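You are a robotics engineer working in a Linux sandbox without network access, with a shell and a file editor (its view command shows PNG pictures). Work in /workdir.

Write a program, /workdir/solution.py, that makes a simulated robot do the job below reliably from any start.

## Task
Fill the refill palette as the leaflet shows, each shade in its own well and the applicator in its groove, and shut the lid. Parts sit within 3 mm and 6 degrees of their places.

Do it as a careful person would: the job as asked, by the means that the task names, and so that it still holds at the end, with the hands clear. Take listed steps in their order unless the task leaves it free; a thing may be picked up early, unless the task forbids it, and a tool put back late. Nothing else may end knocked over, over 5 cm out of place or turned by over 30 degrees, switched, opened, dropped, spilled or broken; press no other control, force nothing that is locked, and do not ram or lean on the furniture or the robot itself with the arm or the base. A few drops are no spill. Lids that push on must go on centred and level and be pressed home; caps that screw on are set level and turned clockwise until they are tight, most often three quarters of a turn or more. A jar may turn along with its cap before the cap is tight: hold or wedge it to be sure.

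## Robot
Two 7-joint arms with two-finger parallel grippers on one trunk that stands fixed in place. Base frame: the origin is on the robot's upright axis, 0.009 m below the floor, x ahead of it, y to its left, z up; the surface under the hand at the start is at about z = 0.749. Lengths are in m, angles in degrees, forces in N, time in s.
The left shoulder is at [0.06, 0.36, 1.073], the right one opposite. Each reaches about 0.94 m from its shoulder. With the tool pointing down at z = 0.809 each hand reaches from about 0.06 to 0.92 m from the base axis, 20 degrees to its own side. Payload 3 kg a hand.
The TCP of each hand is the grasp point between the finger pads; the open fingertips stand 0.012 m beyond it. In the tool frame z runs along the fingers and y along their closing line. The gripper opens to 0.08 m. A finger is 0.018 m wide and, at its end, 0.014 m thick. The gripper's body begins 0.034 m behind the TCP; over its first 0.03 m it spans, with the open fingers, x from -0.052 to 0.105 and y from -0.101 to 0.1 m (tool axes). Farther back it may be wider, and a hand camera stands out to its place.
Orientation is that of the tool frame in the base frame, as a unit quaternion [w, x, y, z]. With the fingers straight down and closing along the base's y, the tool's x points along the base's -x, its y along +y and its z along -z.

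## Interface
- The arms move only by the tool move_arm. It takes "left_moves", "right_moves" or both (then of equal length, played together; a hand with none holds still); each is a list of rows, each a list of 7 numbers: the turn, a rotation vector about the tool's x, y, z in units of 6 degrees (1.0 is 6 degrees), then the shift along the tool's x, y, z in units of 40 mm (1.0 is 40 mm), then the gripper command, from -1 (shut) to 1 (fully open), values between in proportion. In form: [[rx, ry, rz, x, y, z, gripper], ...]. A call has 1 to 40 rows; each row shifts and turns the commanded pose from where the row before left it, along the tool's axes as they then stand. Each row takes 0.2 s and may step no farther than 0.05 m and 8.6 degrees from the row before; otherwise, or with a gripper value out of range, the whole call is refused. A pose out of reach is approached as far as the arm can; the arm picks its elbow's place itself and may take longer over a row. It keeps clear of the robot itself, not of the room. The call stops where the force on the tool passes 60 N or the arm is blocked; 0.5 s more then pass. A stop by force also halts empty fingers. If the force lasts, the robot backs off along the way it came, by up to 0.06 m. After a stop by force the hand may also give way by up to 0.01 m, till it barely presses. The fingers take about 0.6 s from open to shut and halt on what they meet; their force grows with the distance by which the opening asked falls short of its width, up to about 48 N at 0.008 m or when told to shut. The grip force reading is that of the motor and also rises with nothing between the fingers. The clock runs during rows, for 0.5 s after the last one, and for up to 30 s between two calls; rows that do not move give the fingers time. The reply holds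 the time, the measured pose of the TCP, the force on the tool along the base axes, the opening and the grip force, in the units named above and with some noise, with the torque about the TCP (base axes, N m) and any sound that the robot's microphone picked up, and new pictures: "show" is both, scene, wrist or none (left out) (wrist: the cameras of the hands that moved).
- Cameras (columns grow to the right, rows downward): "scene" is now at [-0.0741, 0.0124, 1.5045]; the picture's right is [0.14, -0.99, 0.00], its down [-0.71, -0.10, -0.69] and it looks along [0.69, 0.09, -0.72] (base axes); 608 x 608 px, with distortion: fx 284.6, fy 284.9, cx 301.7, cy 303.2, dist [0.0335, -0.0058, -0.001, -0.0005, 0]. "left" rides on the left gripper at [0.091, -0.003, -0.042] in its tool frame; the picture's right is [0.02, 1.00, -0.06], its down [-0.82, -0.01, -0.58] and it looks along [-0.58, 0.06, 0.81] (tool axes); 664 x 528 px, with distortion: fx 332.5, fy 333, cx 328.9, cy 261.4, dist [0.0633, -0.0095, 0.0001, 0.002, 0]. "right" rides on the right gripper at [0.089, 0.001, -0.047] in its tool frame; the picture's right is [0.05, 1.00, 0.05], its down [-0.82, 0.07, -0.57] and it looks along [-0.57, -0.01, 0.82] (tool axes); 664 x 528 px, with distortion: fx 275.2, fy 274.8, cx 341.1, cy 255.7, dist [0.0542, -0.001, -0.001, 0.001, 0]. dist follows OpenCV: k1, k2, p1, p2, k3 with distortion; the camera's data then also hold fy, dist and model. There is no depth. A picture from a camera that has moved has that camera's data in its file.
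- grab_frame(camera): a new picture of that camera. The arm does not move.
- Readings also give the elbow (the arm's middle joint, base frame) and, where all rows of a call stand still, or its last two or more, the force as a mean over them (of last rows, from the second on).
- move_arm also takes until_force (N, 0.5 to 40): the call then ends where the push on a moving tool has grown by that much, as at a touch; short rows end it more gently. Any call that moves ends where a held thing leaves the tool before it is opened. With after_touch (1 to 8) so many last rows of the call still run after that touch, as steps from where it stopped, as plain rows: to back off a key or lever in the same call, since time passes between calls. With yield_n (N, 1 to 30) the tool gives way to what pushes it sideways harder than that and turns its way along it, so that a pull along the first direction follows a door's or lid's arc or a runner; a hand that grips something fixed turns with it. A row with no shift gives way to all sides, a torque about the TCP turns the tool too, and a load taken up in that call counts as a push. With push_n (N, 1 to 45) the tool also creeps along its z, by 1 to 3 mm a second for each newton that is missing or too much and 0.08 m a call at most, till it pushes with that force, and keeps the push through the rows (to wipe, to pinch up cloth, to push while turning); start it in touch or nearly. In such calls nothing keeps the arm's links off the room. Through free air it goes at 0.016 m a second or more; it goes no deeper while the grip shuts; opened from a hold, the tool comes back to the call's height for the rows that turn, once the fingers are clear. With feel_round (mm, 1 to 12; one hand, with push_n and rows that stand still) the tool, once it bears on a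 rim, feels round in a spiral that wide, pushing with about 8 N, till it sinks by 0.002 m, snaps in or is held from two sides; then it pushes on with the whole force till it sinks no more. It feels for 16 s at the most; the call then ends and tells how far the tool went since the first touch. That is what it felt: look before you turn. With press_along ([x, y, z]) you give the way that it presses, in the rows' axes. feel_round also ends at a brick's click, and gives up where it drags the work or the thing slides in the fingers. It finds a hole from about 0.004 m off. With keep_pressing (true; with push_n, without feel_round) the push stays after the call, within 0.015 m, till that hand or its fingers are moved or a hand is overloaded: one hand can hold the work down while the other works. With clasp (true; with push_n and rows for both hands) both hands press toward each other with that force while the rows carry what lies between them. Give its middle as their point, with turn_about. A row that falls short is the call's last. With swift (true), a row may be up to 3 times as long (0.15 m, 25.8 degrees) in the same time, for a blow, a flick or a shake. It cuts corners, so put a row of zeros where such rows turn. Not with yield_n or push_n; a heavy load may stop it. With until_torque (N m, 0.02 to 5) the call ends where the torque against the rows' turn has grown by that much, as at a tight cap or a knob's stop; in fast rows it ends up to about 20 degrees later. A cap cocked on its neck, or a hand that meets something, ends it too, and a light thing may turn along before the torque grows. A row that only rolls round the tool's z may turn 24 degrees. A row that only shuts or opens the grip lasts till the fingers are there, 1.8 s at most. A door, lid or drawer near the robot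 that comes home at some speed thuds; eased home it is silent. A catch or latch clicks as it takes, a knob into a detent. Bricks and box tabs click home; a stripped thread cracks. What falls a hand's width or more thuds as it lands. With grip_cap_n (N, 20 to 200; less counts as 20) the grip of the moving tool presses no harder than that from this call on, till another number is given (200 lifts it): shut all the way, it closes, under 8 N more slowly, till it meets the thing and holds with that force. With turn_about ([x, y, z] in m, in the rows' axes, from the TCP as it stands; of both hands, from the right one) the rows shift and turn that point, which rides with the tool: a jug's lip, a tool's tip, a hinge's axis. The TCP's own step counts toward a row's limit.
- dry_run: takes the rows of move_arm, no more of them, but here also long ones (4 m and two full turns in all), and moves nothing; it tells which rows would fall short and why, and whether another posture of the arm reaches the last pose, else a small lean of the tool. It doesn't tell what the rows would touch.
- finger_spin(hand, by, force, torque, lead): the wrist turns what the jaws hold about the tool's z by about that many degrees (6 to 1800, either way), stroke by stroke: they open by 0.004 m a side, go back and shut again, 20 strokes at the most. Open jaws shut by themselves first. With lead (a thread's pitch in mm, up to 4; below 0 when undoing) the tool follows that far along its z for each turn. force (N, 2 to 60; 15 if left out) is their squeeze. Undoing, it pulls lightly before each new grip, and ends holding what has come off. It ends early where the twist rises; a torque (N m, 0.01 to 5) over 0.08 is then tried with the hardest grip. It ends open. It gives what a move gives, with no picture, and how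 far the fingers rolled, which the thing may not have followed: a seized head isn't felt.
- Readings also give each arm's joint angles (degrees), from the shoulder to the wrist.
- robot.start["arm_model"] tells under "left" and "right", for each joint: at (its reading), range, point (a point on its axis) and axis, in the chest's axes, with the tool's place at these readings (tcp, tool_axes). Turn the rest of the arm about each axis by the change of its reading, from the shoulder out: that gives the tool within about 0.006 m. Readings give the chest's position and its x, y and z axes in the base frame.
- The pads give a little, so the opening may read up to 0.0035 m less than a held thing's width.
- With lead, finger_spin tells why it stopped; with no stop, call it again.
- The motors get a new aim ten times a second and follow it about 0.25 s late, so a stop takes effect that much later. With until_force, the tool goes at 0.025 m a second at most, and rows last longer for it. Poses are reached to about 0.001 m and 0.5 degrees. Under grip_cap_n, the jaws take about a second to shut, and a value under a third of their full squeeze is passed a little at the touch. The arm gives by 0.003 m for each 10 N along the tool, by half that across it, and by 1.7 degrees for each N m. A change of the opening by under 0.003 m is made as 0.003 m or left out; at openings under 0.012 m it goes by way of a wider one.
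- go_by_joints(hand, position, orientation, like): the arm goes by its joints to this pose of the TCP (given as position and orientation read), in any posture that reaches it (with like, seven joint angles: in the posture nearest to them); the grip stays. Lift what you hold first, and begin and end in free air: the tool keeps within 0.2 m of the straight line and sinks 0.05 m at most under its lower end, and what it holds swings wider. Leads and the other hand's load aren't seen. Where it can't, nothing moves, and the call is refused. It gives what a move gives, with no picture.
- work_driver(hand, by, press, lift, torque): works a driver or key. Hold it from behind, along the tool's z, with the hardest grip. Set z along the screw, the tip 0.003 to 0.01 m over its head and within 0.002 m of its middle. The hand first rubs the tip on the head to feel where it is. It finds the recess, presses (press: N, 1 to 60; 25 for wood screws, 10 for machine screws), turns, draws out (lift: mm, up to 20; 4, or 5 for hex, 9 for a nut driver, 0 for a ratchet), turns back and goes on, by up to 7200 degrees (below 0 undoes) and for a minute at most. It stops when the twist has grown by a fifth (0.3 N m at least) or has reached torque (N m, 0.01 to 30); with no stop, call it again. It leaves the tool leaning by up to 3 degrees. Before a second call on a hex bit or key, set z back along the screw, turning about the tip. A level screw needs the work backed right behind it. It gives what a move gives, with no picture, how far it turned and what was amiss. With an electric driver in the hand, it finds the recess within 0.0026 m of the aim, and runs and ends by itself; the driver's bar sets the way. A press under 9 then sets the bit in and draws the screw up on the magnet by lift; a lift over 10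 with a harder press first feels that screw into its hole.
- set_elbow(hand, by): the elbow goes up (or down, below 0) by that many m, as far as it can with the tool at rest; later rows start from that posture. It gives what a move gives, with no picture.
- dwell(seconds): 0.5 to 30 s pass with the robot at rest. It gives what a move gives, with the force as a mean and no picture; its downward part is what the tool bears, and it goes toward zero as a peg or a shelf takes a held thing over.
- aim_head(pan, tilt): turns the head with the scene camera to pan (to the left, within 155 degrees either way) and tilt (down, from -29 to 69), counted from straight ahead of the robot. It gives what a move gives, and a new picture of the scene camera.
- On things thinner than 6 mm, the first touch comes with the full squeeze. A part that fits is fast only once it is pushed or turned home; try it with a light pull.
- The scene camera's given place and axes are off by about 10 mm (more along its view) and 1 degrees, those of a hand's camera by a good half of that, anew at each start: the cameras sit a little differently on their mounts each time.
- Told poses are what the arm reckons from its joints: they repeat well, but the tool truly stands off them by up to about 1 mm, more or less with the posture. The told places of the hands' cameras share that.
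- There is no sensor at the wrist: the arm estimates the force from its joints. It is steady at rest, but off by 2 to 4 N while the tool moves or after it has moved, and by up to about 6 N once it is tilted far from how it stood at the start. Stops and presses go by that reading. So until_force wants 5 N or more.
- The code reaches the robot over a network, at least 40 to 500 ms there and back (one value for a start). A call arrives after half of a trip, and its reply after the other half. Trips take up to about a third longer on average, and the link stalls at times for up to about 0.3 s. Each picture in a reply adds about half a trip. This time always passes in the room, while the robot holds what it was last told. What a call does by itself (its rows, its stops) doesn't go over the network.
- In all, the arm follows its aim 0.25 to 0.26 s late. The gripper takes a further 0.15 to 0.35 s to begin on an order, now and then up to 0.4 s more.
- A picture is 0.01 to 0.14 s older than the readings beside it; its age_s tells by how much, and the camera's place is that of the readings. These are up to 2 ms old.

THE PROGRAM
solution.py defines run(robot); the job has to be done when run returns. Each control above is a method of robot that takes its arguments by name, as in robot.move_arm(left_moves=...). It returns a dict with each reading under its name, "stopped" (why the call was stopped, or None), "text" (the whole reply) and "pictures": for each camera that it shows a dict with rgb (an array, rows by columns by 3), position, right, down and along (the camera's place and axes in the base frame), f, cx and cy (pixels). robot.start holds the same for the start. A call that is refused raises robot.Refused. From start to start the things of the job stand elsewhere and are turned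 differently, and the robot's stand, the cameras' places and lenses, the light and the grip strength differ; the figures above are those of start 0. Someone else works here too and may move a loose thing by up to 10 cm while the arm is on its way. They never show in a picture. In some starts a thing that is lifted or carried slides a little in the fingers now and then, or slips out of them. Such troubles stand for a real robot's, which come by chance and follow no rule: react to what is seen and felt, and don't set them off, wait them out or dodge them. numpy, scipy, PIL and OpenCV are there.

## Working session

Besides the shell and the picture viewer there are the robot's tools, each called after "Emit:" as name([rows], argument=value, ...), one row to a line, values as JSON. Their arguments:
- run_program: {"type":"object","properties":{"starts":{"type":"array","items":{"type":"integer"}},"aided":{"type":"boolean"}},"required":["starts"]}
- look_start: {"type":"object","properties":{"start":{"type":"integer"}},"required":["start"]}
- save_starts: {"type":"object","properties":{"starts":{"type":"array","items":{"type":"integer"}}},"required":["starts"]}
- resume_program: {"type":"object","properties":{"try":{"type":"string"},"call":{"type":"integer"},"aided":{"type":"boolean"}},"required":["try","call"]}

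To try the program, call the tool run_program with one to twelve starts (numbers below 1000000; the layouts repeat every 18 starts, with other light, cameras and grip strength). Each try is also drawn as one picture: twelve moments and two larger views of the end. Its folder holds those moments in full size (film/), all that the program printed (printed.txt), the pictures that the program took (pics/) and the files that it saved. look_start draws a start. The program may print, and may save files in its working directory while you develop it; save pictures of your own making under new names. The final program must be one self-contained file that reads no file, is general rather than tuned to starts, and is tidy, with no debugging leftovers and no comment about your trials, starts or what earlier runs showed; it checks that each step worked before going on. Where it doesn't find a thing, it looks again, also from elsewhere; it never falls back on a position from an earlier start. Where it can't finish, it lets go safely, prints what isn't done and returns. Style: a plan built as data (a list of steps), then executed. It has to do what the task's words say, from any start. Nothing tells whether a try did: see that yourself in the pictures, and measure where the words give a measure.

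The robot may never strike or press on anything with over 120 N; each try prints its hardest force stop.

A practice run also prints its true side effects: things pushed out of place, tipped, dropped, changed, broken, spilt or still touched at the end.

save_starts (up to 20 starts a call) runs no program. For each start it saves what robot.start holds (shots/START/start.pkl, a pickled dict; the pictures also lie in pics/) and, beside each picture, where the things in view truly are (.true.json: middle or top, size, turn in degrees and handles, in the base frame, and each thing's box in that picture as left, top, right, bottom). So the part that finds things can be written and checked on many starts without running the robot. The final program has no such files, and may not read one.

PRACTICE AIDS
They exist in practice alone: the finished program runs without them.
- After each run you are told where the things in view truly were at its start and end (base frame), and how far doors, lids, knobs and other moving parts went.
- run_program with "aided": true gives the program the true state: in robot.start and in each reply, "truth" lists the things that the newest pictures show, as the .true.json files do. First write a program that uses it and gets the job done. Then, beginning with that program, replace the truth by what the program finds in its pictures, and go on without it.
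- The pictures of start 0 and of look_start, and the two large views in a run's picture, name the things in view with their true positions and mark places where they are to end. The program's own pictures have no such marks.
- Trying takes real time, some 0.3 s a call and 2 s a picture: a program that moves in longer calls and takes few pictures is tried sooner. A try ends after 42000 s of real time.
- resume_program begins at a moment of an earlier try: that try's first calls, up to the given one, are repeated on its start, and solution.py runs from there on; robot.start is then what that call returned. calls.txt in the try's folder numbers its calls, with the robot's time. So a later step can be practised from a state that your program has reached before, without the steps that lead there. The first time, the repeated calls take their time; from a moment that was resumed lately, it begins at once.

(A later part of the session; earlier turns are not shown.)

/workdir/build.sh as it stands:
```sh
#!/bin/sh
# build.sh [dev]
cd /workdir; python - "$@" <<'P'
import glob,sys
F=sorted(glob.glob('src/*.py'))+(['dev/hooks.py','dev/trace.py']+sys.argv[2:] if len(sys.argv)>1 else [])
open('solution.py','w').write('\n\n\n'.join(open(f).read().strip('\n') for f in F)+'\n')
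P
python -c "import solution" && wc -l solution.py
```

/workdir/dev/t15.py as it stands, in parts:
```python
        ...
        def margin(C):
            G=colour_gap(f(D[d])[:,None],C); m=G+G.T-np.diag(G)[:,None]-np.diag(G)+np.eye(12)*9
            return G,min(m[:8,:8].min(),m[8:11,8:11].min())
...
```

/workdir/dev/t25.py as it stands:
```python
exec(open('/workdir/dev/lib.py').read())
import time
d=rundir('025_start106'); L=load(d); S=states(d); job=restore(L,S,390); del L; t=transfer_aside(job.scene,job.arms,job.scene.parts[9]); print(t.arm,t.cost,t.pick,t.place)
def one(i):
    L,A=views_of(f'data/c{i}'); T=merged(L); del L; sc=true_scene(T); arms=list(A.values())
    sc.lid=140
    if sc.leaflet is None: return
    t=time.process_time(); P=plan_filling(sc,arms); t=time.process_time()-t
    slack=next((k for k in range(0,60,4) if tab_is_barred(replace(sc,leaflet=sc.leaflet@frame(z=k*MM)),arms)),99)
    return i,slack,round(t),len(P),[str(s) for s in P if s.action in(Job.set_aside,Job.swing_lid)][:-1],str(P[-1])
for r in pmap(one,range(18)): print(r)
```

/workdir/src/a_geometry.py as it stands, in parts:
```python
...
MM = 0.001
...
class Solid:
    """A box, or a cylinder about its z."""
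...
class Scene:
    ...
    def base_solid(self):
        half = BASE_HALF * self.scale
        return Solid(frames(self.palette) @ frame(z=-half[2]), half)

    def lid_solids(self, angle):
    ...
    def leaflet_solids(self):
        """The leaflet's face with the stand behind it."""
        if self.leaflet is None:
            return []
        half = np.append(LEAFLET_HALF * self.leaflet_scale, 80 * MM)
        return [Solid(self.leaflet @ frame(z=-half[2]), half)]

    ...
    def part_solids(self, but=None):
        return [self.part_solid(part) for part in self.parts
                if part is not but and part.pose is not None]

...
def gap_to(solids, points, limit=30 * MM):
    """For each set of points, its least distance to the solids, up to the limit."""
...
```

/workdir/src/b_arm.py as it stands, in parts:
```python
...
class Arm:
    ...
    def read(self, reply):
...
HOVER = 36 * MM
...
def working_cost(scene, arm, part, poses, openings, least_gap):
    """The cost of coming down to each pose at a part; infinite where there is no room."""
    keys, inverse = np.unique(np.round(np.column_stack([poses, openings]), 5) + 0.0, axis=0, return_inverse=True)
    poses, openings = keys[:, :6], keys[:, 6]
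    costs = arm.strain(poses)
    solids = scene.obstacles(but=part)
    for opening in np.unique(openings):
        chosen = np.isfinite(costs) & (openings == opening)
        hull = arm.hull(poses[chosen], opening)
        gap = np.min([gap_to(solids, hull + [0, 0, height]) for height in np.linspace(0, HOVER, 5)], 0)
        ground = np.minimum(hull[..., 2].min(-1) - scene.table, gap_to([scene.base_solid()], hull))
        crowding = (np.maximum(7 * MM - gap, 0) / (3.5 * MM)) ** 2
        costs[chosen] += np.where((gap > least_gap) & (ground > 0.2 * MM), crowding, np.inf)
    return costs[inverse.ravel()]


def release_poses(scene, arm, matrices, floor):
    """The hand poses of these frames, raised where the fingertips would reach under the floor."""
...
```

```bash
cd /workdir; cat src/g_job.py
```

```text
# ---------------------------------------------------------------- the steps

LID_WIDE, LID_HALF_OPEN, LID_AJAR = 137, 50, 10
LID_STOPS = LID_WIDE, 105, 90, 70, LID_HALF_OPEN, 30
SEAT_HOVER = 18 * MM
NUDGES = np.array([(0, 0, 0), (0, -1, 0), (0, 1, 0), (-1, 0, 0), (1, 0, 0), (0, 0, 0)]) * WELL_MARGIN


class Job:
    """The robot, what it knows so far, and the steps that it can take."""

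    def __init__(self, robot):
        self.robot = robot
        self.arms = [Arm(robot, "left"), Arm(robot, "right")]
        self.scene = None
        self.overview = []
        self.checked = self.latched = False
        self.attempt = 0

    # -- the arms take turns

    def nearest_arm(self, point):
        return min(self.arms, key=lambda arm: np.linalg.norm(point[:3] - arm.shoulder))

    def withdraw(self, arm):
        if self.scene:
            travel(self.scene, arm, arm.ready)
        else:
            arm.move([raised(arm.pose, max(arm.ready[2] - arm.pose[2], 0)), arm.ready])

    def park(self, but=None):
        for arm in self.arms:
            if arm is not but and not arm.parked:
                self.withdraw(arm)
                arm.move_by_joints(arm.rest)

    def work_with(self, arm):
        """Park the other arm, and bring this one out with its elbow up."""
        self.park(but=arm)
        if arm.parked:
            arm.move_by_joints(arm.ready)
        elif arm.twisted and not arm.load:
            self.withdraw(arm)
            arm.move_by_joints(arm.ready)

    # -- looking

    def look_at(self, arm, points, wishes, gap=14 * MM):
        """Views of points, one for each wish: the hand's yaw and the camera's place from them in its axes."""
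        self.work_with(arm)
        if not arm.load:
            arm.aperture = FULL_OPENING
        views = []
        for yaw, *place in wishes:
            yaw += wrapped(50 * self.attempt, 150)
            eye = carried(frame(*points.mean(0), yaw=yaw), [place])[0]
            travel(self.scene, arm, viewpoint(self.scene, arm, points, eye, yaw, views, gap))
            views.append(arm.look())
        return views

    def look_at_palette(self, arm, wishes=((-25, -0.11, 0, 0.19), (30, -0.11, 0, 0.19)), gap=14 * MM):
        bearing = arm.bearing(self.scene.palette)
        points = carried(frames(self.scene.palette), rim_points(BASE_HALF, 40 * MM)[0])
        return self.look_at(arm, points, [(bearing + turn * arm.side, *place) for turn, *place in wishes], gap)

    def see_palette(self, arm):
        """Look at the palette and note where it and its lid stand; gives the views."""
        views = self.look_at_palette(arm)
        if not track_palette(self.scene, views):
            raise Setback("the palette is not to be seen")
        self.scene.lid = lid_angle(self.scene, views)
        if self.scene.lid is None:
            raise Setback("the lid is not to be seen")
        return views

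    def look_at_part(self, arm, part, yaw):
        """Three close views, far enough apart to tell a part's height."""
        points = carried(frames(part.pose), rim_points(self.scene.half(part), 20 * MM)[0])
        height = 0.11 + 0.6 * part.shape.half[0]
        places = (-0.1, 0, height - 0.02), (-0.035, 0.06, height), (-0.035, -0.06, height)
        return self.look_at(arm, points, [(yaw, *place) for place in places])

    def locate(self, part, views):
        """Note a part's exact pose and how it lies, from close views; a standing pan keeps facing as it did."""
        expected = part.pose
        part.lose(expected)
        share, pose, lie = measure_part(self.scene, views, part)
        if share < 0.6:
            raise Setback(f"{part} is no longer where it was")
        if part.standing and lie is part.lie and abs(wrapped(pose[5] - expected[5])) > 140:
            pose[5] += 180
        part.pose, part.lie = pose, lie
        part.tumbled |= part.standing

    # -- getting to know the table

    def find_things(self):
        """From high up, find the palette and the leaflet roughly."""
        views = []
        for arm in self.arms:
            self.work_with(arm)
            shift = carried(frame(yaw=100 * self.attempt), [[0.07 * bool(self.attempt), 0, 0]])[0]
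            arm.move([np.append([0.55, 0.14 * arm.side, 1.10] + shift, [0, 0, 0])])
            views.append(arm.look())
        self.park()
        views.append(View(self.robot.aim_head(pan=0, tilt=42)["pictures"]["scene"]))
        scene = next(filter(None, map(find_palette, views)), None)
        if not scene:
            raise Setback("the palette is not to be seen")
        for kind, shape in ("eyeshadow", ROUND), ("oblong refill", OBLONG):
            scene.parts += [Part(f"{kind} {number}", shape, seat) for number, seat in enumerate(shape.seats, 1)]
        scene.parts.append(Part("applicator", STICK, STICK.seats[0]))
        scene.leaflet = leaflet_frame(scene, search_leaflet(scene, views))
        self.scene, self.overview = scene, views

    def calibrate_hand(self, arm):
        """Look at the palette from all round, to learn its exact place and how the camera sits."""
        scene, sightings = self.scene, []
        high = [(0, -0.13, 0, 0.25), (-65, -0.11, 0.04, 0.25), (60, -0.11, 0, 0.25)]
        low = [(0, -0.12, 0, 0.13), (-130, -0.09, 0, 0.18)]
        for wishes, gap in (high, 30 * MM), (low, 25 * MM):
            views = self.look_at_palette(arm, wishes, gap)
            sightings += filter(None, [sight_palette(scene, view)[0] for view in views])
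            if len(sightings) < 3 or calibrate(scene, arm, sightings) < 0.7:
                raise Setback("the pictures of the palette don't agree")
            scene.lid = lid_angle(scene, [edges.view for edges in sightings])
        if scene.lid is None:
            raise Setback("the lid is not to be seen")
        if not scene.height_felt:
            self.stand_over(arm, [-9 * MM, -21 * MM, 45 * MM], 20 * MM)
            self.palette_stays(arm)
            height = self.feel_down(arm, 70 * MM)
            arm.back_off(45 * MM)
            self.palette_stays(arm)
            scene.palette[2], scene.height_felt = height, True
            calibrate(scene, arm, sightings)
        arm.white = known_median([palette_white(scene, edges.view) for edges in sightings])

    def palette_stays(self, arm):
        _, pose = sight_palette(self.scene, arm.look())
        if pose is None or np.linalg.norm(pose[:2] - self.scene.palette[:2]) > 15 * MM:
            raise Setback("the palette is no longer where it was")

    def stand_over(self, arm, spot, opening):
        """Bring the fingertips to a spot in the palette's frame, side by side along its front."""
        scene = self.scene
        tips = frames(scene.palette) @ frame(*np.multiply(spot, scene.scale))
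        poses = arm.poses_for(np.array([tips @ frame(lean_x=lean, yaw=yaw) @ frame(z=FINGERTIP)
                                        for lean, yaw in product((0, -12, 12), (90, -90))]))
        lid = scene.lid if scene.lid > 45 else 0
        pose = first_free(replace(scene, lid=lid), arm, poses, tilt_of(poses) / 3, opening, 4 * MM)
        if pose is None:
            raise Setback(f"the {arm.name} hand can't get to the palette")
        self.work_with(arm)
        arm.aperture = opening
        travel(scene, arm, pose)
        arm.grip(opening)

    @staticmethod
    def feel_down(arm, depth):
        """Go down up to a touch; gives the height of the fingertips there."""
        if not arm.move([raised(arm.pose, -depth)], FEELING, feel=LIGHT_TOUCH):
            raise Setback("the fingers met nothing")
        return carried(frames(arm.pose), arm.fingers(arm.opening))[:, 2].min() - 0.5 * MM

    def read_leaflet(self):
        """Note each seat's colour from the leaflet's drawing of the filled palette."""
        scene = self.scene
        if self.attempt in (1, 3):
            self.swing_lid(min(scene.lid, 90))
        elif self.attempt:
            self.see_palette(self.nearest_arm(scene.palette))
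        yaw = poses_of(scene.leaflet)[5] + 90
        sheet = carried(scene.leaflet, rim_points(LEAFLET_HALF * 0.8, 0.1)[0])
        drawing = carried(scene.leaflet, DRAWING_CENTRE + rim_points(BASE_HALF * DRAWING_SCALE, 0.04)[0])
        arm = self.nearest_arm(drawing.mean(0))
        views = self.look_at(arm, sheet, [(yaw, -0.3, 0, 0.26)], 30 * MM)
        values = trace_leaflet(scene, views[0], search_leaflet(scene, views + self.overview))
        if values is None:
            raise Setback("the leaflet is not to be seen")
        scene.leaflet, scene.leaflet_scale = leaflet_frame(scene, values), values[4]
        views = self.look_at(arm, drawing, [(yaw + turn, -0.11, 0, 0.2) for turn in (-10, 20, 48)], 20 * MM)
        traced = [(view, trace_leaflet(scene, view, values)) for view in views]
        readings = agreeing([drawn_colours(scene, view, fit) for view, fit in traced if fit is not None])
        if len(readings) < 2:
            raise Setback("the drawing is not to be seen")
        colours = real_colour(known_median(np.concatenate(readings, 1), 1))
        gaps = colour_gap(colours[:-1, None], colours[:-1]) + np.eye(len(colours) - 1)
        if not gaps.min() > 0.15:
            raise Setback("the shades in the drawing are hidden or can't be told apart")
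        for part, colour in zip(scene.parts, colours):
            part.colour = colour

    def find_parts(self):
        """Look for the parts whose place isn't known: near where they were, else all over and behind the lid."""
        scene = self.scene
        if self.attempt in (2, 4):
            self.swing_lid(LID_HALF_OPEN if scene.lid > 90 else LID_WIDE)
        places = [part.last_place for part in scene.parts if part.pose is None]
        if self.attempt == 0 and all(place is not None for place in places):
            spots, reach, height = [place[:2] for place in places], 0.11, 0.22
            area = np.min(spots, 0) - 0.16, np.max(spots, 0) + 0.16
        else:
            sides = (0.25, -0.25) if self.attempt == 0 else (0.42, 0.21, 0, -0.21, -0.42)
            spots = [(x, scene.palette[1] + side) for side in sides for x in (0.58, 0.78)]
            reach, height, area = 0.12, 0.27, WORK_AREA
        views = []
        for spot in spots:
            points = rim_points((reach, reach), reach)[0] + [*spot, scene.palette[2]]
            arm = self.nearest_arm(points.mean(0))
            views += self.look_at(arm, points, [(arm.bearing(spot) + turn, -0.14, 0, height) for turn in (-20, 20)])
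        identify(scene, search_parts(scene, views, area), 1 + 0.05 * self.attempt)
        missing = [part.name for part in scene.parts if part.pose is None]
        if missing:
            raise Setback("not found: " + ", ".join(missing))

    # -- moving parts

    def take(self, part, planner):
        """Pick a part up in the way that the planner finds; gives that way."""
        scene = self.scene
        transfer = planner(scene, self.arms, part)
        arm = transfer.arm if transfer else self.nearest_arm(part.pose)
        self.locate(part, self.look_at_part(arm, part, transfer.pick[5] if transfer else arm.bearing(part.pose)))
        transfer = planner(scene, [arm], part) or planner(scene, self.arms, part)
        if not transfer:
            raise Setback("there is no room to take it")
        arm, pick = transfer.arm, transfer.pick
        self.work_with(arm)
        arm.grip(transfer.opening)
        travel(scene, arm, raised(pick, HOVER))
        arm.settle(raised(pick, HOVER))
        lying = part.pose
        if shift_seen(scene, [arm.look()], part, frames(lying)) > (3.5 + tilt_of(pick) / 15) * MM:
            part.lose(lying)
            raise Setback("it is no longer where it was")
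        part.lose(lying)
        part.failed_grips.append(pick[5])
        if arm.move([raised(pick, -1.5 * MM)], 2 * FEELING, feel=LIGHT_TOUCH):
            if arm.pose[2] - FINGERTIP > lying[2] + scene.half(part)[2] - 3 * MM:
                raise Setback("the fingers met something on their way down")
            short = max(arm.pose[2] + MM - pick[2], 0)
            transfer.held = np.linalg.inv(frames(raised(pick, short))) @ frames(pick) @ transfer.held
            pick, transfer.place = raised([pick, transfer.place], short)
            arm.back_off(3 * MM)
        arm.settle(pick)
        arm.grip(0)
        by_its_edges = part.shape is STICK and arm.holds(transfer.width * np.sqrt(2))
        if not (arm.holds(transfer.width) or by_its_edges):
            raise Setback("the fingers did not close on it")
        part.failed_grips.pop()
        arm.load, arm.load_frame, arm.picked_at = part, transfer.held, pick
        arm.move([raised(pick, 14 * MM)], SLOW)
        if tilt_of(lying) < 1 and not scene.over_base(lying[:3], 20 * MM):
            scene.free_spots.append(raised(lying[:3], -scene.half(part)[2]))
        return transfer

    @staticmethod
    def release(arm, pose):
        """Let go of the load at a pose, rise, and feel that it doesn't cling to a finger."""
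        part = arm.load
        for again in range(4):
            if again:
                arm.move([raised(pose, again * MM)], FEELING, feel=LIGHT_TOUCH)
            arm.grip(arm.opening + RELEASE_PLAY + (1 + 3 * again) * MM)
            arm.load = None
            part.lose(arm.pose)
            arm.move([raised(arm.pose, HOVER)], SLOW)
            arm.grip(0)
            if not arm.gripping:
                return
            arm.load = part
        raise Setback("it clings to a finger")

    def set_down(self, arm, pose):
        """Carry the load to a pose, lower it up to a touch, and let go."""
        travel(self.scene, arm, raised(pose, SEAT_HOVER))
        arm.move([pose], FEELING, feel=LIGHT_TOUCH)
        self.release(arm, pose)

    def carry_over(self, arm, place):
        """Bring the load over a pose on the palette, and follow the palette if it has moved; gives that pose."""
        scene = self.scene
        in_palette = np.linalg.inv(frames(scene.palette)) @ frames(place)
        travel(scene, arm, raised(place, SEAT_HOVER))
        for _ in range(3):
            if not track_palette(scene, [arm.look()]):
                self.see_palette(arm)
            aimed, place = place, arm.poses_for(frames(scene.palette) @ in_palette)
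            if np.linalg.norm(raised(place, SEAT_HOVER)[:3] - arm.pose[:3]) > 8 * MM:
                travel(scene, arm, raised(place, SEAT_HOVER))
            change = np.linalg.norm(place[:3] - aimed[:3])
            if change < 8 * MM:
                return (place + aimed) / 2 if change < 2 * MM else place
        raise Setback("the palette does not stay in its place")

    @staticmethod
    def feel_into_seat(arm, place):
        """Lower the load; while it stops short on the rim, try again a little to each side. Gives the last pose."""
        for nudge in carried(frame(yaw=place[5]), NUDGES):
            pose = place + np.append(nudge, [0, 0, 0])
            arm.settle(raised(pose, WELL_DEPTH + 3 * MM))
            arm.move([pose], FEELING, feel=LIGHT_TOUCH)
            if arm.pose[2] - pose[2] < 1.3 * MM:
                break
        return pose

    def handle_feels_flat(self, arm):
        """Touch the applicator with the shut fingers: on an edge, its square handle stands higher than on a face."""
        height = self.feel_down(arm, HOVER + 2 * WELL_DEPTH) - self.scene.palette[2]
        arm.back_off(HOVER)
        return height < (2 * STICK.half[2] - WELL_DEPTH) * self.scene.scale + 2.6 * MM

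    def seat(self, part):
        """Put a part into its seat and see that it lies there."""
        part.seatings += 1
        transfer = self.take(part, transfer_to_seat)
        arm = transfer.arm
        place = self.feel_into_seat(arm, self.carry_over(arm, transfer.place))
        self.release(arm, place)
        self.confirm_seated(arm, part, place[5], part.shape is not STICK or self.handle_feels_flat(arm))

    def confirm_seated(self, arm, part, yaw, feels_flat=True):
        scene = self.scene
        part.seated, part.pose = False, poses_of(scene.seat_frame(part))
        views = self.look_at_part(arm, part, yaw)
        track_palette(scene, views)
        part.seated = feels_flat and lies_in_seat(scene, views, part)
        if not part.seated:
            part.tumbled = True
            self.locate(part, views)
            raise Setback(f"{part} does not lie flat in its seat")

    def set_aside(self, part):
        """Lay a part down where it is easy to get at; unless it lies face up, turn it on by a quarter."""
        part.seatings = 0
        transfer = self.take(part, transfer_aside)
        self.set_down(transfer.arm, transfer.place)
        note_laid_aside(part, transfer)

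    def check_filling(self):
        """See that every seat holds its own part."""
        arm = self.nearest_arm(self.scene.palette)
        views = self.see_palette(arm)
        for part in self.scene.parts:
            if shift_seen(self.scene, views, part, self.scene.seat_frame(part)) > 2 * MM:
                self.confirm_seated(arm, part, arm.bearing(self.scene.palette))
        self.checked = True

    # -- the lid

    def make_room_for_lid(self):
        """While the lid's tab can't be taken, draw the palette away from the leaflet by an empty well."""
        scene = self.scene
        wells = [part.seat for part in scene.parts if part.shape is OBLONG and not part.seated]
        pull = np.append(unit(scene.leaflet[:2, 2]) * 25 * MM, [0, 0, 0, 0])
        while wells and tab_is_barred(scene, self.arms):
            arm = self.nearest_arm(scene.palette)
            self.see_palette(arm)
            before = scene.palette.copy()
            self.stand_over(arm, [*min(wells, key=lambda well: abs(well[0]))[:2], 30 * MM], 0)
            self.feel_down(arm, 42 * MM)
            arm.back_off(2.5 * MM)
            arm.move([arm.pose + pull], SLOW, feel=2 * LIGHT_TOUCH)
            arm.back_off(HOVER)
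            scene.palette = before + pull
            self.see_palette(arm)
            if (scene.palette - before) @ unit(pull) < 5 * MM:
                raise Setback("the palette did not follow the hand")

    def swing_lid(self, goal):
        """Turn the lid to an angle by its tab, gripping anew where the wrist runs out."""
        scene = self.scene
        width = 2 * TAB_HALF_WIDTH * scene.scale
        self.see_palette(self.nearest_arm(scene.palette))
        while abs(scene.lid - goal) > 4 and max(scene.lid, goal) > LID_AJAR:
            swing = best_swing(scene, self.arms, goal)
            if not swing:
                raise Setback("there is no room to take the lid's tab")
            arm = swing.arm
            self.work_with(arm)
            arm.grip(width + TAB_PLAY)
            travel(scene, arm, swing.entry)
            arm.settle(swing.entry)
            arm.settle(swing.arc[0])
            arm.grip(0)
            if not arm.holds(width):
                raise Setback("the fingers did not close on the tab")
            arm.move(swing.arc, SLOW)
            scene.lid = swing.angle
            arm.grip(width + TAB_PLAY)
            arm.move([swing.leave], SLOW)
            self.see_palette(arm)
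            if abs(scene.lid - swing.angle) > 10:
                raise Setback("the lid did not follow the hand")

    def press_lid(self):
        """Press on the lid's front edge, ever harder, till it has clicked, and feel that it stays down."""
        scene = self.scene
        arm = self.nearest_arm(scene.palette)
        self.stand_over(arm, [0, HINGE - LID_LENGTH + 3 * MM, 56 * MM], 0)
        arm.heard_click = False
        self.feel_down(arm, 50 * MM)
        for force in 12, 20, 28, 34, 40, 45, 45:
            arm.send([arm.row()] * 8, push_n=force)
            if arm.heard_click:
                break
        arm.back_off(30 * MM)
        height = self.feel_down(arm, 40 * MM) - scene.palette[2]
        arm.back_off(40 * MM)
        if height > LID_HEIGHT * scene.scale + (3 if arm.heard_click else 2) * MM:
            raise Setback("the lid springs back")
        scene.lid, self.latched = 0, True

    def let_go(self):
        """After a setback: put back what is held, open the fingers and draw them back."""
        scene = self.scene
        for arm in self.arms:
            if arm.parked or not scene:
                continue
            arm.send([arm.row()] * 4)
            if arm.load and arm.gripping:
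                self.set_down(arm, arm.picked_at)
                continue
            if arm.load:
                arm.load.lose(arm.pose)
                arm.load.tumbled = True
                arm.load = None
            if arm.gripping:
                arm.grip(min(arm.opening + 8 * MM, FULL_OPENING))
            at_lid = gap_to(scene.lid_solids(scene.lid), arm.hull(arm.pose, arm.opening)) < 10 * MM
            if at_lid or arm.pose[2] < scene.table + 50 * MM:
                arm.back_off(HOVER)


# ---------------------------------------------------------------- the plan

MOST_ATTEMPTS = 8
SEATINGS_IN_A_ROW = 3


@dataclass(frozen=True)
class Step:
    """One of the job's steps with its arguments."""
    action: object
    arguments: tuple = ()

    def __str__(self):
        return " ".join([self.action.__name__.replace("_", " "), *map(str, self.arguments)])


def next_move(scene, arms, parts, moved):
    """The next thing to do with one of the parts, as (lid angle, action, part, transfer); None without any."""
    angles = [scene.lid] + [angle for angle in LID_STOPS if abs(angle - scene.lid) > 6]
    seatable = [part for part in parts if part in moved or part.seatings < SEATINGS_IN_A_ROW]
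    movable = [part for part in parts if moved.count(part) < (1 if part.lie is FACE_UP else 3)]
    for action, planner, choice in (Job.seat, transfer_to_seat, seatable), (Job.set_aside, transfer_aside, movable):
        for angle, part in product(angles, choice):
            transfer = planner(replace(scene, lid=angle), arms, part)
            if transfer:
                return angle, action, part, transfer
    return None


def plan_filling(scene, arms):
    """Steps that seat the parts in the leaflet's order, worked out on a copy of the scene."""
    draft = replace(scene, parts=[replace(part) for part in scene.parts], free_spots=list(scene.free_spots))
    steps, moved = [], []
    for shape in ROUND, OBLONG, STICK:
        if shape is OBLONG:
            steps.append(Step(Job.make_room_for_lid))
        while waiting := [part for part in draft.parts if part.shape is shape and not part.seated]:
            waiting.sort(key=lambda part: (not draft.over_base(part.pose[:3]), -part.pose[1]))
            move = next_move(draft, arms, waiting, moved)
            if not move:
                return steps + [Step(Job.seat, (scene.parts[draft.parts.index(waiting[0])],))]
            angle, action, part, transfer = move
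            if angle != draft.lid:
                steps.append(Step(Job.swing_lid, (angle,)))
            steps.append(Step(action, (scene.parts[draft.parts.index(part)],)))
            moved.append(part)
            draft.lid, part.seated = angle, action is Job.seat
            note_laid_aside(part, transfer)
    return steps + [Step(Job.check_filling), Step(Job.swing_lid, (LID_AJAR,)), Step(Job.press_lid)]


def make_plan(job):
    """The steps that are left, as far as they can be planned from what is known."""
    scene = job.scene
    steps = [] if scene else [Step(Job.find_things)]
    steps += [Step(Job.calibrate_hand, (arm,)) for arm in job.arms if arm.white is None]
    if not steps and scene.lid is None:
        return [Step(Job.see_palette, (job.nearest_arm(scene.palette),))]
    if steps or scene.parts[0].colour is None:
        return steps + [Step(Job.make_room_for_lid), Step(Job.read_leaflet), Step(Job.find_parts)]
    if any(part.pose is None for part in scene.parts):
        return [Step(Job.find_parts)]
    if not job.checked:
        return plan_filling(scene, job.arms)
    return [] if job.latched else [Step(Job.swing_lid, (LID_AJAR,)), Step(Job.press_lid)]


def attempt(job, step):
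    """Take a step; tells whether it worked."""
    try:
        step.action(job, *step.arguments)
    except (Setback, job.robot.Refused) as setback:
        print(f"{step}: {setback}")
        return False
    return True


def run(robot):
    job = Job(robot)
    failures = Counter()
    while max(failures.values(), default=0) < MOST_ATTEMPTS and (plan := make_plan(job)):
        for step in plan:
            job.attempt = failures[step]
            if not attempt(job, step):
                failures[step] += 1
                any(attempt(job, Step(Job.let_go)) for _ in range(3))
                break
            if step.action is Job.find_parts:
                del failures[step]
    attempt(job, Step(Job.park))
    if job.latched:
        print("The palette is filled and its lid is shut.")
    else:
        unseated = [part.name for part in job.scene.parts if not part.seated] if job.scene else ["all parts"]
        print("Not done: the lid is not shut" + (f"; not seated: {', '.join(unseated)}." if unseated else "."))
```

```bash
cd /workdir; cat /tmp/after.txt; grep -n "def gap_to" -A16 src/*.py; grep -n "def obstacles" -A22 src/*.py; grep -n "def lid_solids" -A12 src/*.py; grep -n "^HOVER\|HOVER =" src/*.py; sed -n 345,420p src/b_arm.py
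```

```text
left 12.59145334802201 [  0.8345  -0.013    0.7629 -22.7591 -22.4949 -45.3345] [  0.6376   0.0705   0.7632 -32.       0.     -90.    ]
src/a_geometry.py:248:def gap_to(solids, points, limit=30 * MM):
src/a_geometry.py-249-    """For each set of points, its least distance to the solids, up to the limit."""
src/a_geometry.py-250-    gaps = np.full(points.shape[:-1], limit)
src/a_geometry.py-251-    for solid in solids:
src/a_geometry.py-252-        extent = np.abs(solid.matrix[:3, :3]) @ solid.half + limit
src/a_geometry.py-253-        near = np.abs(points[..., 2] - solid.matrix[2, 3]) < extent[2]
src/a_geometry.py-254-        near[near] = (np.abs(points[near] - solid.matrix[:3, 3]) < extent).all(-1)
src/a_geometry.py-255-        gaps[near] = np.minimum(gaps[near], solid.distance(points[near]))
src/a_geometry.py-256-    return gaps.min(-1)
src/a_geometry.py-257-
src/a_geometry.py-258-
src/a_geometry.py:243:    def obstacles(self, but=None):
src/a_geometry.py-244-        tall = self.lid_solids(self.lid) + self.leaflet_solids()
src/a_geometry.py-245-        return [Solid(solid.matrix, solid.half + 2 * MM) for solid in tall] + self.part_solids(but)
src/a_geometry.py-246-
src/a_geometry.py-247-
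src/a_geometry.py-248-def gap_to(solids, points, limit=30 * MM):
src/a_geometry.py-249-    """For each set of points, its least distance to the solids, up to the limit."""
src/a_geometry.py-250-    gaps = np.full(points.shape[:-1], limit)
src/a_geometry.py-251-    for solid in solids:
src/a_geometry.py-252-        extent = np.abs(solid.matrix[:3, :3]) @ solid.half + limit
src/a_geometry.py-253-        near = np.abs(points[..., 2] - solid.matrix[2, 3]) < extent[2]
src/a_geometry.py-254-        near[near] = (np.abs(points[near] - solid.matrix[:3, 3]) < extent).all(-1)
src/a_geometry.py-255-        gaps[near] = np.minimum(gaps[near], solid.distance(points[near]))
src/a_geometry.py-256-    return gaps.min(-1)
src/a_geometry.py-257-
src/a_geometry.py-258-
src/a_geometry.py:215:    def lid_solids(self, angle):
src/a_geometry.py-216-        if angle is None:
src/a_geometry.py-217-            return [solid for any_angle in range(0, 150, 10) for solid in self.lid_solids(any_angle)]
src/a_geometry.py-218-        solids = []
src/a_geometry.py-219-        for width, length in (BASE_HALF[0], LID_LENGTH), (TAB_HALF_WIDTH, LID_LENGTH + TAB_LENGTH):
src/a_geometry.py-220-            half = np.array([width, length / 2, LID_HEIGHT / 2]) * self.scale
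src/a_geometry.py-221-            solids.append(Solid(self.lid_frame(angle) @ frame(0, -half[1], half[2]), half))
src/a_geometry.py-222-        return solids
src/a_geometry.py-223-
src/a_geometry.py-224-    def leaflet_solids(self):
src/a_geometry.py-225-        """The leaflet's face with the stand behind it."""
src/a_geometry.py-226-        if self.leaflet is None:
src/a_geometry.py-227-            return []
src/b_arm.py:192:HOVER = 36 * MM
src/g_job.py:5:SEAT_HOVER = 18 * MM


@dataclass
class Transfer:
    """How one hand takes a part to a target; held is the part's frame in the hand's."""
    cost: float
    arm: Arm
    held: np.ndarray
    pick: np.ndarray
    place: np.ndarray
    width: float
    opening: float


def pick_options(scene, arm, part, taken, widths):
    """For each grip: the hand's pose, the opening to come down with, and the cost."""
    picks = arm.poses_for(frames(part.pose) @ taken)
    plays, least_gaps, extra_costs = np.array([13, 7, 4.5]) * MM, (0.5 * MM, 0.5 * MM, -MM), (0, 2, 9)
    costs = np.array([working_cost(scene, arm, part, picks, widths + play, gap) + extra
                      for play, gap, extra in zip(plays, least_gaps, extra_costs)])
    cost = costs.min(0) + (tilt_of(picks) / 25) ** 2
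    for yaw in part.failed_grips:
        cost += 12 * (np.abs(wrapped(picks[:, 5] - yaw, 180)) < 35)
    return picks, widths + plays[costs.argmin(0)], cost


def best_transfer(scene, arms, part, grips, goals):
    """The easiest way to the first goal that can be reached, each as target frames and a floor; None without one."""
    taken, held, widths, grip_costs = grips
    picking = {arm: pick_options(scene, arm, part, taken, widths) for arm in arms}
    for targets, floor in goals:
        hands = np.array(targets) @ held[:, None]
        upright = (np.abs(hands[..., 2, 1]) < 0.02) & (hands[..., 2, 2] > 0.52)
        options = []
        for arm, (picks, openings, pick_costs) in picking.items():
            grip, target = np.nonzero(np.isfinite(pick_costs)[:, None] & upright)
            if not len(grip):
                continue
            places = release_poses(scene, arm, hands[grip, target], floor)
            costs = working_cost(scene, arm, part, places, widths[grip] + RELEASE_PLAY, -1.5 * MM)
            costs += (grip_costs + pick_costs + np.abs(picks[:, 5] - arm.pose[5]) / 150)[grip]
            costs += np.abs(places[:, 5] - picks[grip, 5]) / 120 + (tilt_of(places) / 30) ** 4
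            best = costs.argmin()
            if np.isfinite(costs[best]):
                chosen = grip[best]
                options.append(Transfer(costs[best], arm, np.linalg.inv(held[chosen]), picks[chosen], places[best],
                                        widths[chosen], openings[chosen]))
        if options:
            return min(options, key=lambda option: option.cost)
    return None


def transfer_to_seat(scene, arms, part):
    """A way to bring a part to its seat; None without one, or while another part lies there."""
    seat, half = scene.seat_frame(part), scene.half(part)
    taken = gap_to(scene.part_solids(but=part), carried(seat, box_surface(-half, half, 4 * MM))) < MM
    if taken or part.lie is not FACE_UP:
        return None
    targets = [seat @ frame(yaw=turn) for turn in part.shape.turns]
    goals = [(targets, scene.palette[2] + height * scene.scale) for height in (0, WELL_DEPTH)]
    return best_transfer(scene, arms, part, grips_on(scene, part), goals)


def aside_frames(scene, part, tip):
    """Ways to let a part go at the origin, tipped by an angle about its length."""
    _, width, height = scene.half(part)
    tipped = frame(z=width * np.sin(np.radians(tip)) + height * np.cos(np.radians(tip)), lean_x=tip)
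    turns = part.shape.turns if part.lie is FACE_DOWN else (0,)
    return np.array([frame(yaw=yaw) @ tipped @ frame(yaw=turn) for yaw in range(0, 360, 30) for turn in turns])


def spare_spots(scene, arms, part):
    """Places with room for a part: first where parts have lain, then beside the palette; nearer ones first."""
    rim = box_surface((-1, -1, 0), (1, 1, 1), 1)
    rim = rim[(rim[:, 2] == 0) & rim.any(1)] * (BASE_HALF * scene.scale + 55 * MM)
    beside = carried(frames(scene.palette), rim) * [1, 1, 0] + [0, 0, scene.table]
```

```bash
cd /workdir; cat /tmp/after.txt; kill -- -$(cat /tmp/bash_jobs.1000/cd6b954820f5/pid); sleep 1
python - <<'E'
p='src/b_arm.py'; s=open(p).read()
old=s[s.index("    for opening in np.unique(openings):\n        chosen = np.isfinite(costs)"):s.index("    return costs[inverse.ravel()]")]
new='''    for opening in np.unique(openings):
        chosen = np.isfinite(costs) & (openings == opening)
        hull = arm.hull(poses[chosen], opening)
        gap = gap_to(solids, hull)
        ground = np.minimum(hull[..., 2].min(-1) - scene.table, gap_to([scene.base_solid()], hull))
        free = (gap > least_gap) & (ground > 0.2 * MM)
        for height in np.linspace(0, HOVER, 5)[1:]:
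            gap[free] = np.minimum(gap[free], gap_to(scene.tall_solids(), hull[free] + [0, 0, height]))
        crowding = (np.maximum(7 * MM - gap, 0) / (3.5 * MM)) ** 2
        costs[chosen] += np.where(free & (gap > least_gap), crowding, np.inf)
'''
open(p,'w').write(s.replace(old,new))
p='src/a_geometry.py'; s=open(p).read()
old='''    def obstacles(self, but=None):
        tall = self.lid_solids(self.lid) + self.leaflet_solids()
        return [Solid(solid.matrix, solid.half + 2 * MM) for solid in tall] + self.part_solids(but)
'''
new='''    def tall_solids(self):
        """The lid and the leaflet, with a margin."""
        solids = self.lid_solids(self.lid) + self.leaflet_solids()
        return [Solid(solid.matrix, solid.half + 2 * MM) for solid in solids]

    def obstacles(self, but=None):
        return self.tall_solids() + self.part_solids(but)
'''
assert old in s
open(p,'w').write(s.replace(old,new))
E
./build.sh dev; time timeout 560 python dev/t25.py > /tmp/after.txt; cat /tmp/after.txt
```

```text
left 12.59145334802201 [  0.8345  -0.013    0.7629 -22.7591 -22.4949 -45.3345] [  0.6376   0.0705   0.7632 -32.       0.     -90.    ]
2051 solution.py
left 12.59145334802201 [  0.8345  -0.013    0.7629 -22.7591 -22.4949 -45.3345] [  0.6376   0.0705   0.7632 -32.       0.     -90.    ]
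(0, 99, 70, 18, ['swing lid 90', 'set aside eyesh3'], 'press lid')
(1, 44, 33, 16, [], 'press lid')
(2, 99, 33, 16, [], 'press lid')
(3, 40, 30, 16, [], 'press lid')
(4, 48, 37, 16, [], 'press lid')
(5, 40, 21, 16, [], 'press lid')
(6, 56, 32, 16, [], 'press lid')
(7, 44, 39, 16, [], 'press lid')
(8, 99, 36, 16, [], 'press lid')
(9, 99, 37, 16, [], 'press lid')
(10, 52, 33, 16, [], 'press lid')
(11, 28, 44, 17, ['swing lid 90'], 'press lid')
(12, 99, 41, 20, ['swing lid 70', 'set aside eyesh3', 'swing lid 137', 'swing lid 90'], 'press lid')
(13, 48, 23, 16, [], 'press lid')
(14, 36, 31, 16, [], 'press lid')
(15, 99, 33, 16, [], 'press lid')
(16, 99, 34, 17, ['set aside blush1'], 'press lid')
(17, 28, 26, 16, [], 'press lid')
real	5m38.416s
user	10m45.459s
sys	0m17.193s
```

```bash
cd /workdir; ./build.sh; awk 'length>120' solution.py | wc -l; python -m pyflakes solution.py 2>&1 | head; grep -n "truth\|open(\|pickle\|TODO\|debug" solution.py | head; cp solution.py data/solution_040.py; head -30 solution.py
```

```text
1944 solution.py
0
python3.13: No module named pyflakes
"""Fill the refill palette as its leaflet shows and shut the lid.

The hand cameras find the palette, are calibrated on it, read the leaflet and find the
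parts. From that a plan is built as a list of steps. Every step checks its outcome; after
a failed step the robot looks again and plans the rest anew.

Lengths are in metres and angles in degrees. A pose is (x, y, z, lean about x, lean about
y, yaw). A hand's frame sits at the TCP with z up the hand, y along the closing line and
x away from the camera. Sizes of things are nominal; their common scale is measured.
"""
from collections import Counter
from dataclasses import dataclass, field, replace
from itertools import product

import cv2
import numpy as np
from scipy.optimize import least_squares, linear_sum_assignment
from scipy.spatial.transform import Rotation

MM = 0.001


@dataclass(frozen=True)
class Shape:
    """A kind of part: half its size, and its seats in the palette as (u, v, yaw)."""
    half: tuple
    seats: tuple
    turns: tuple = (0, 180)
```

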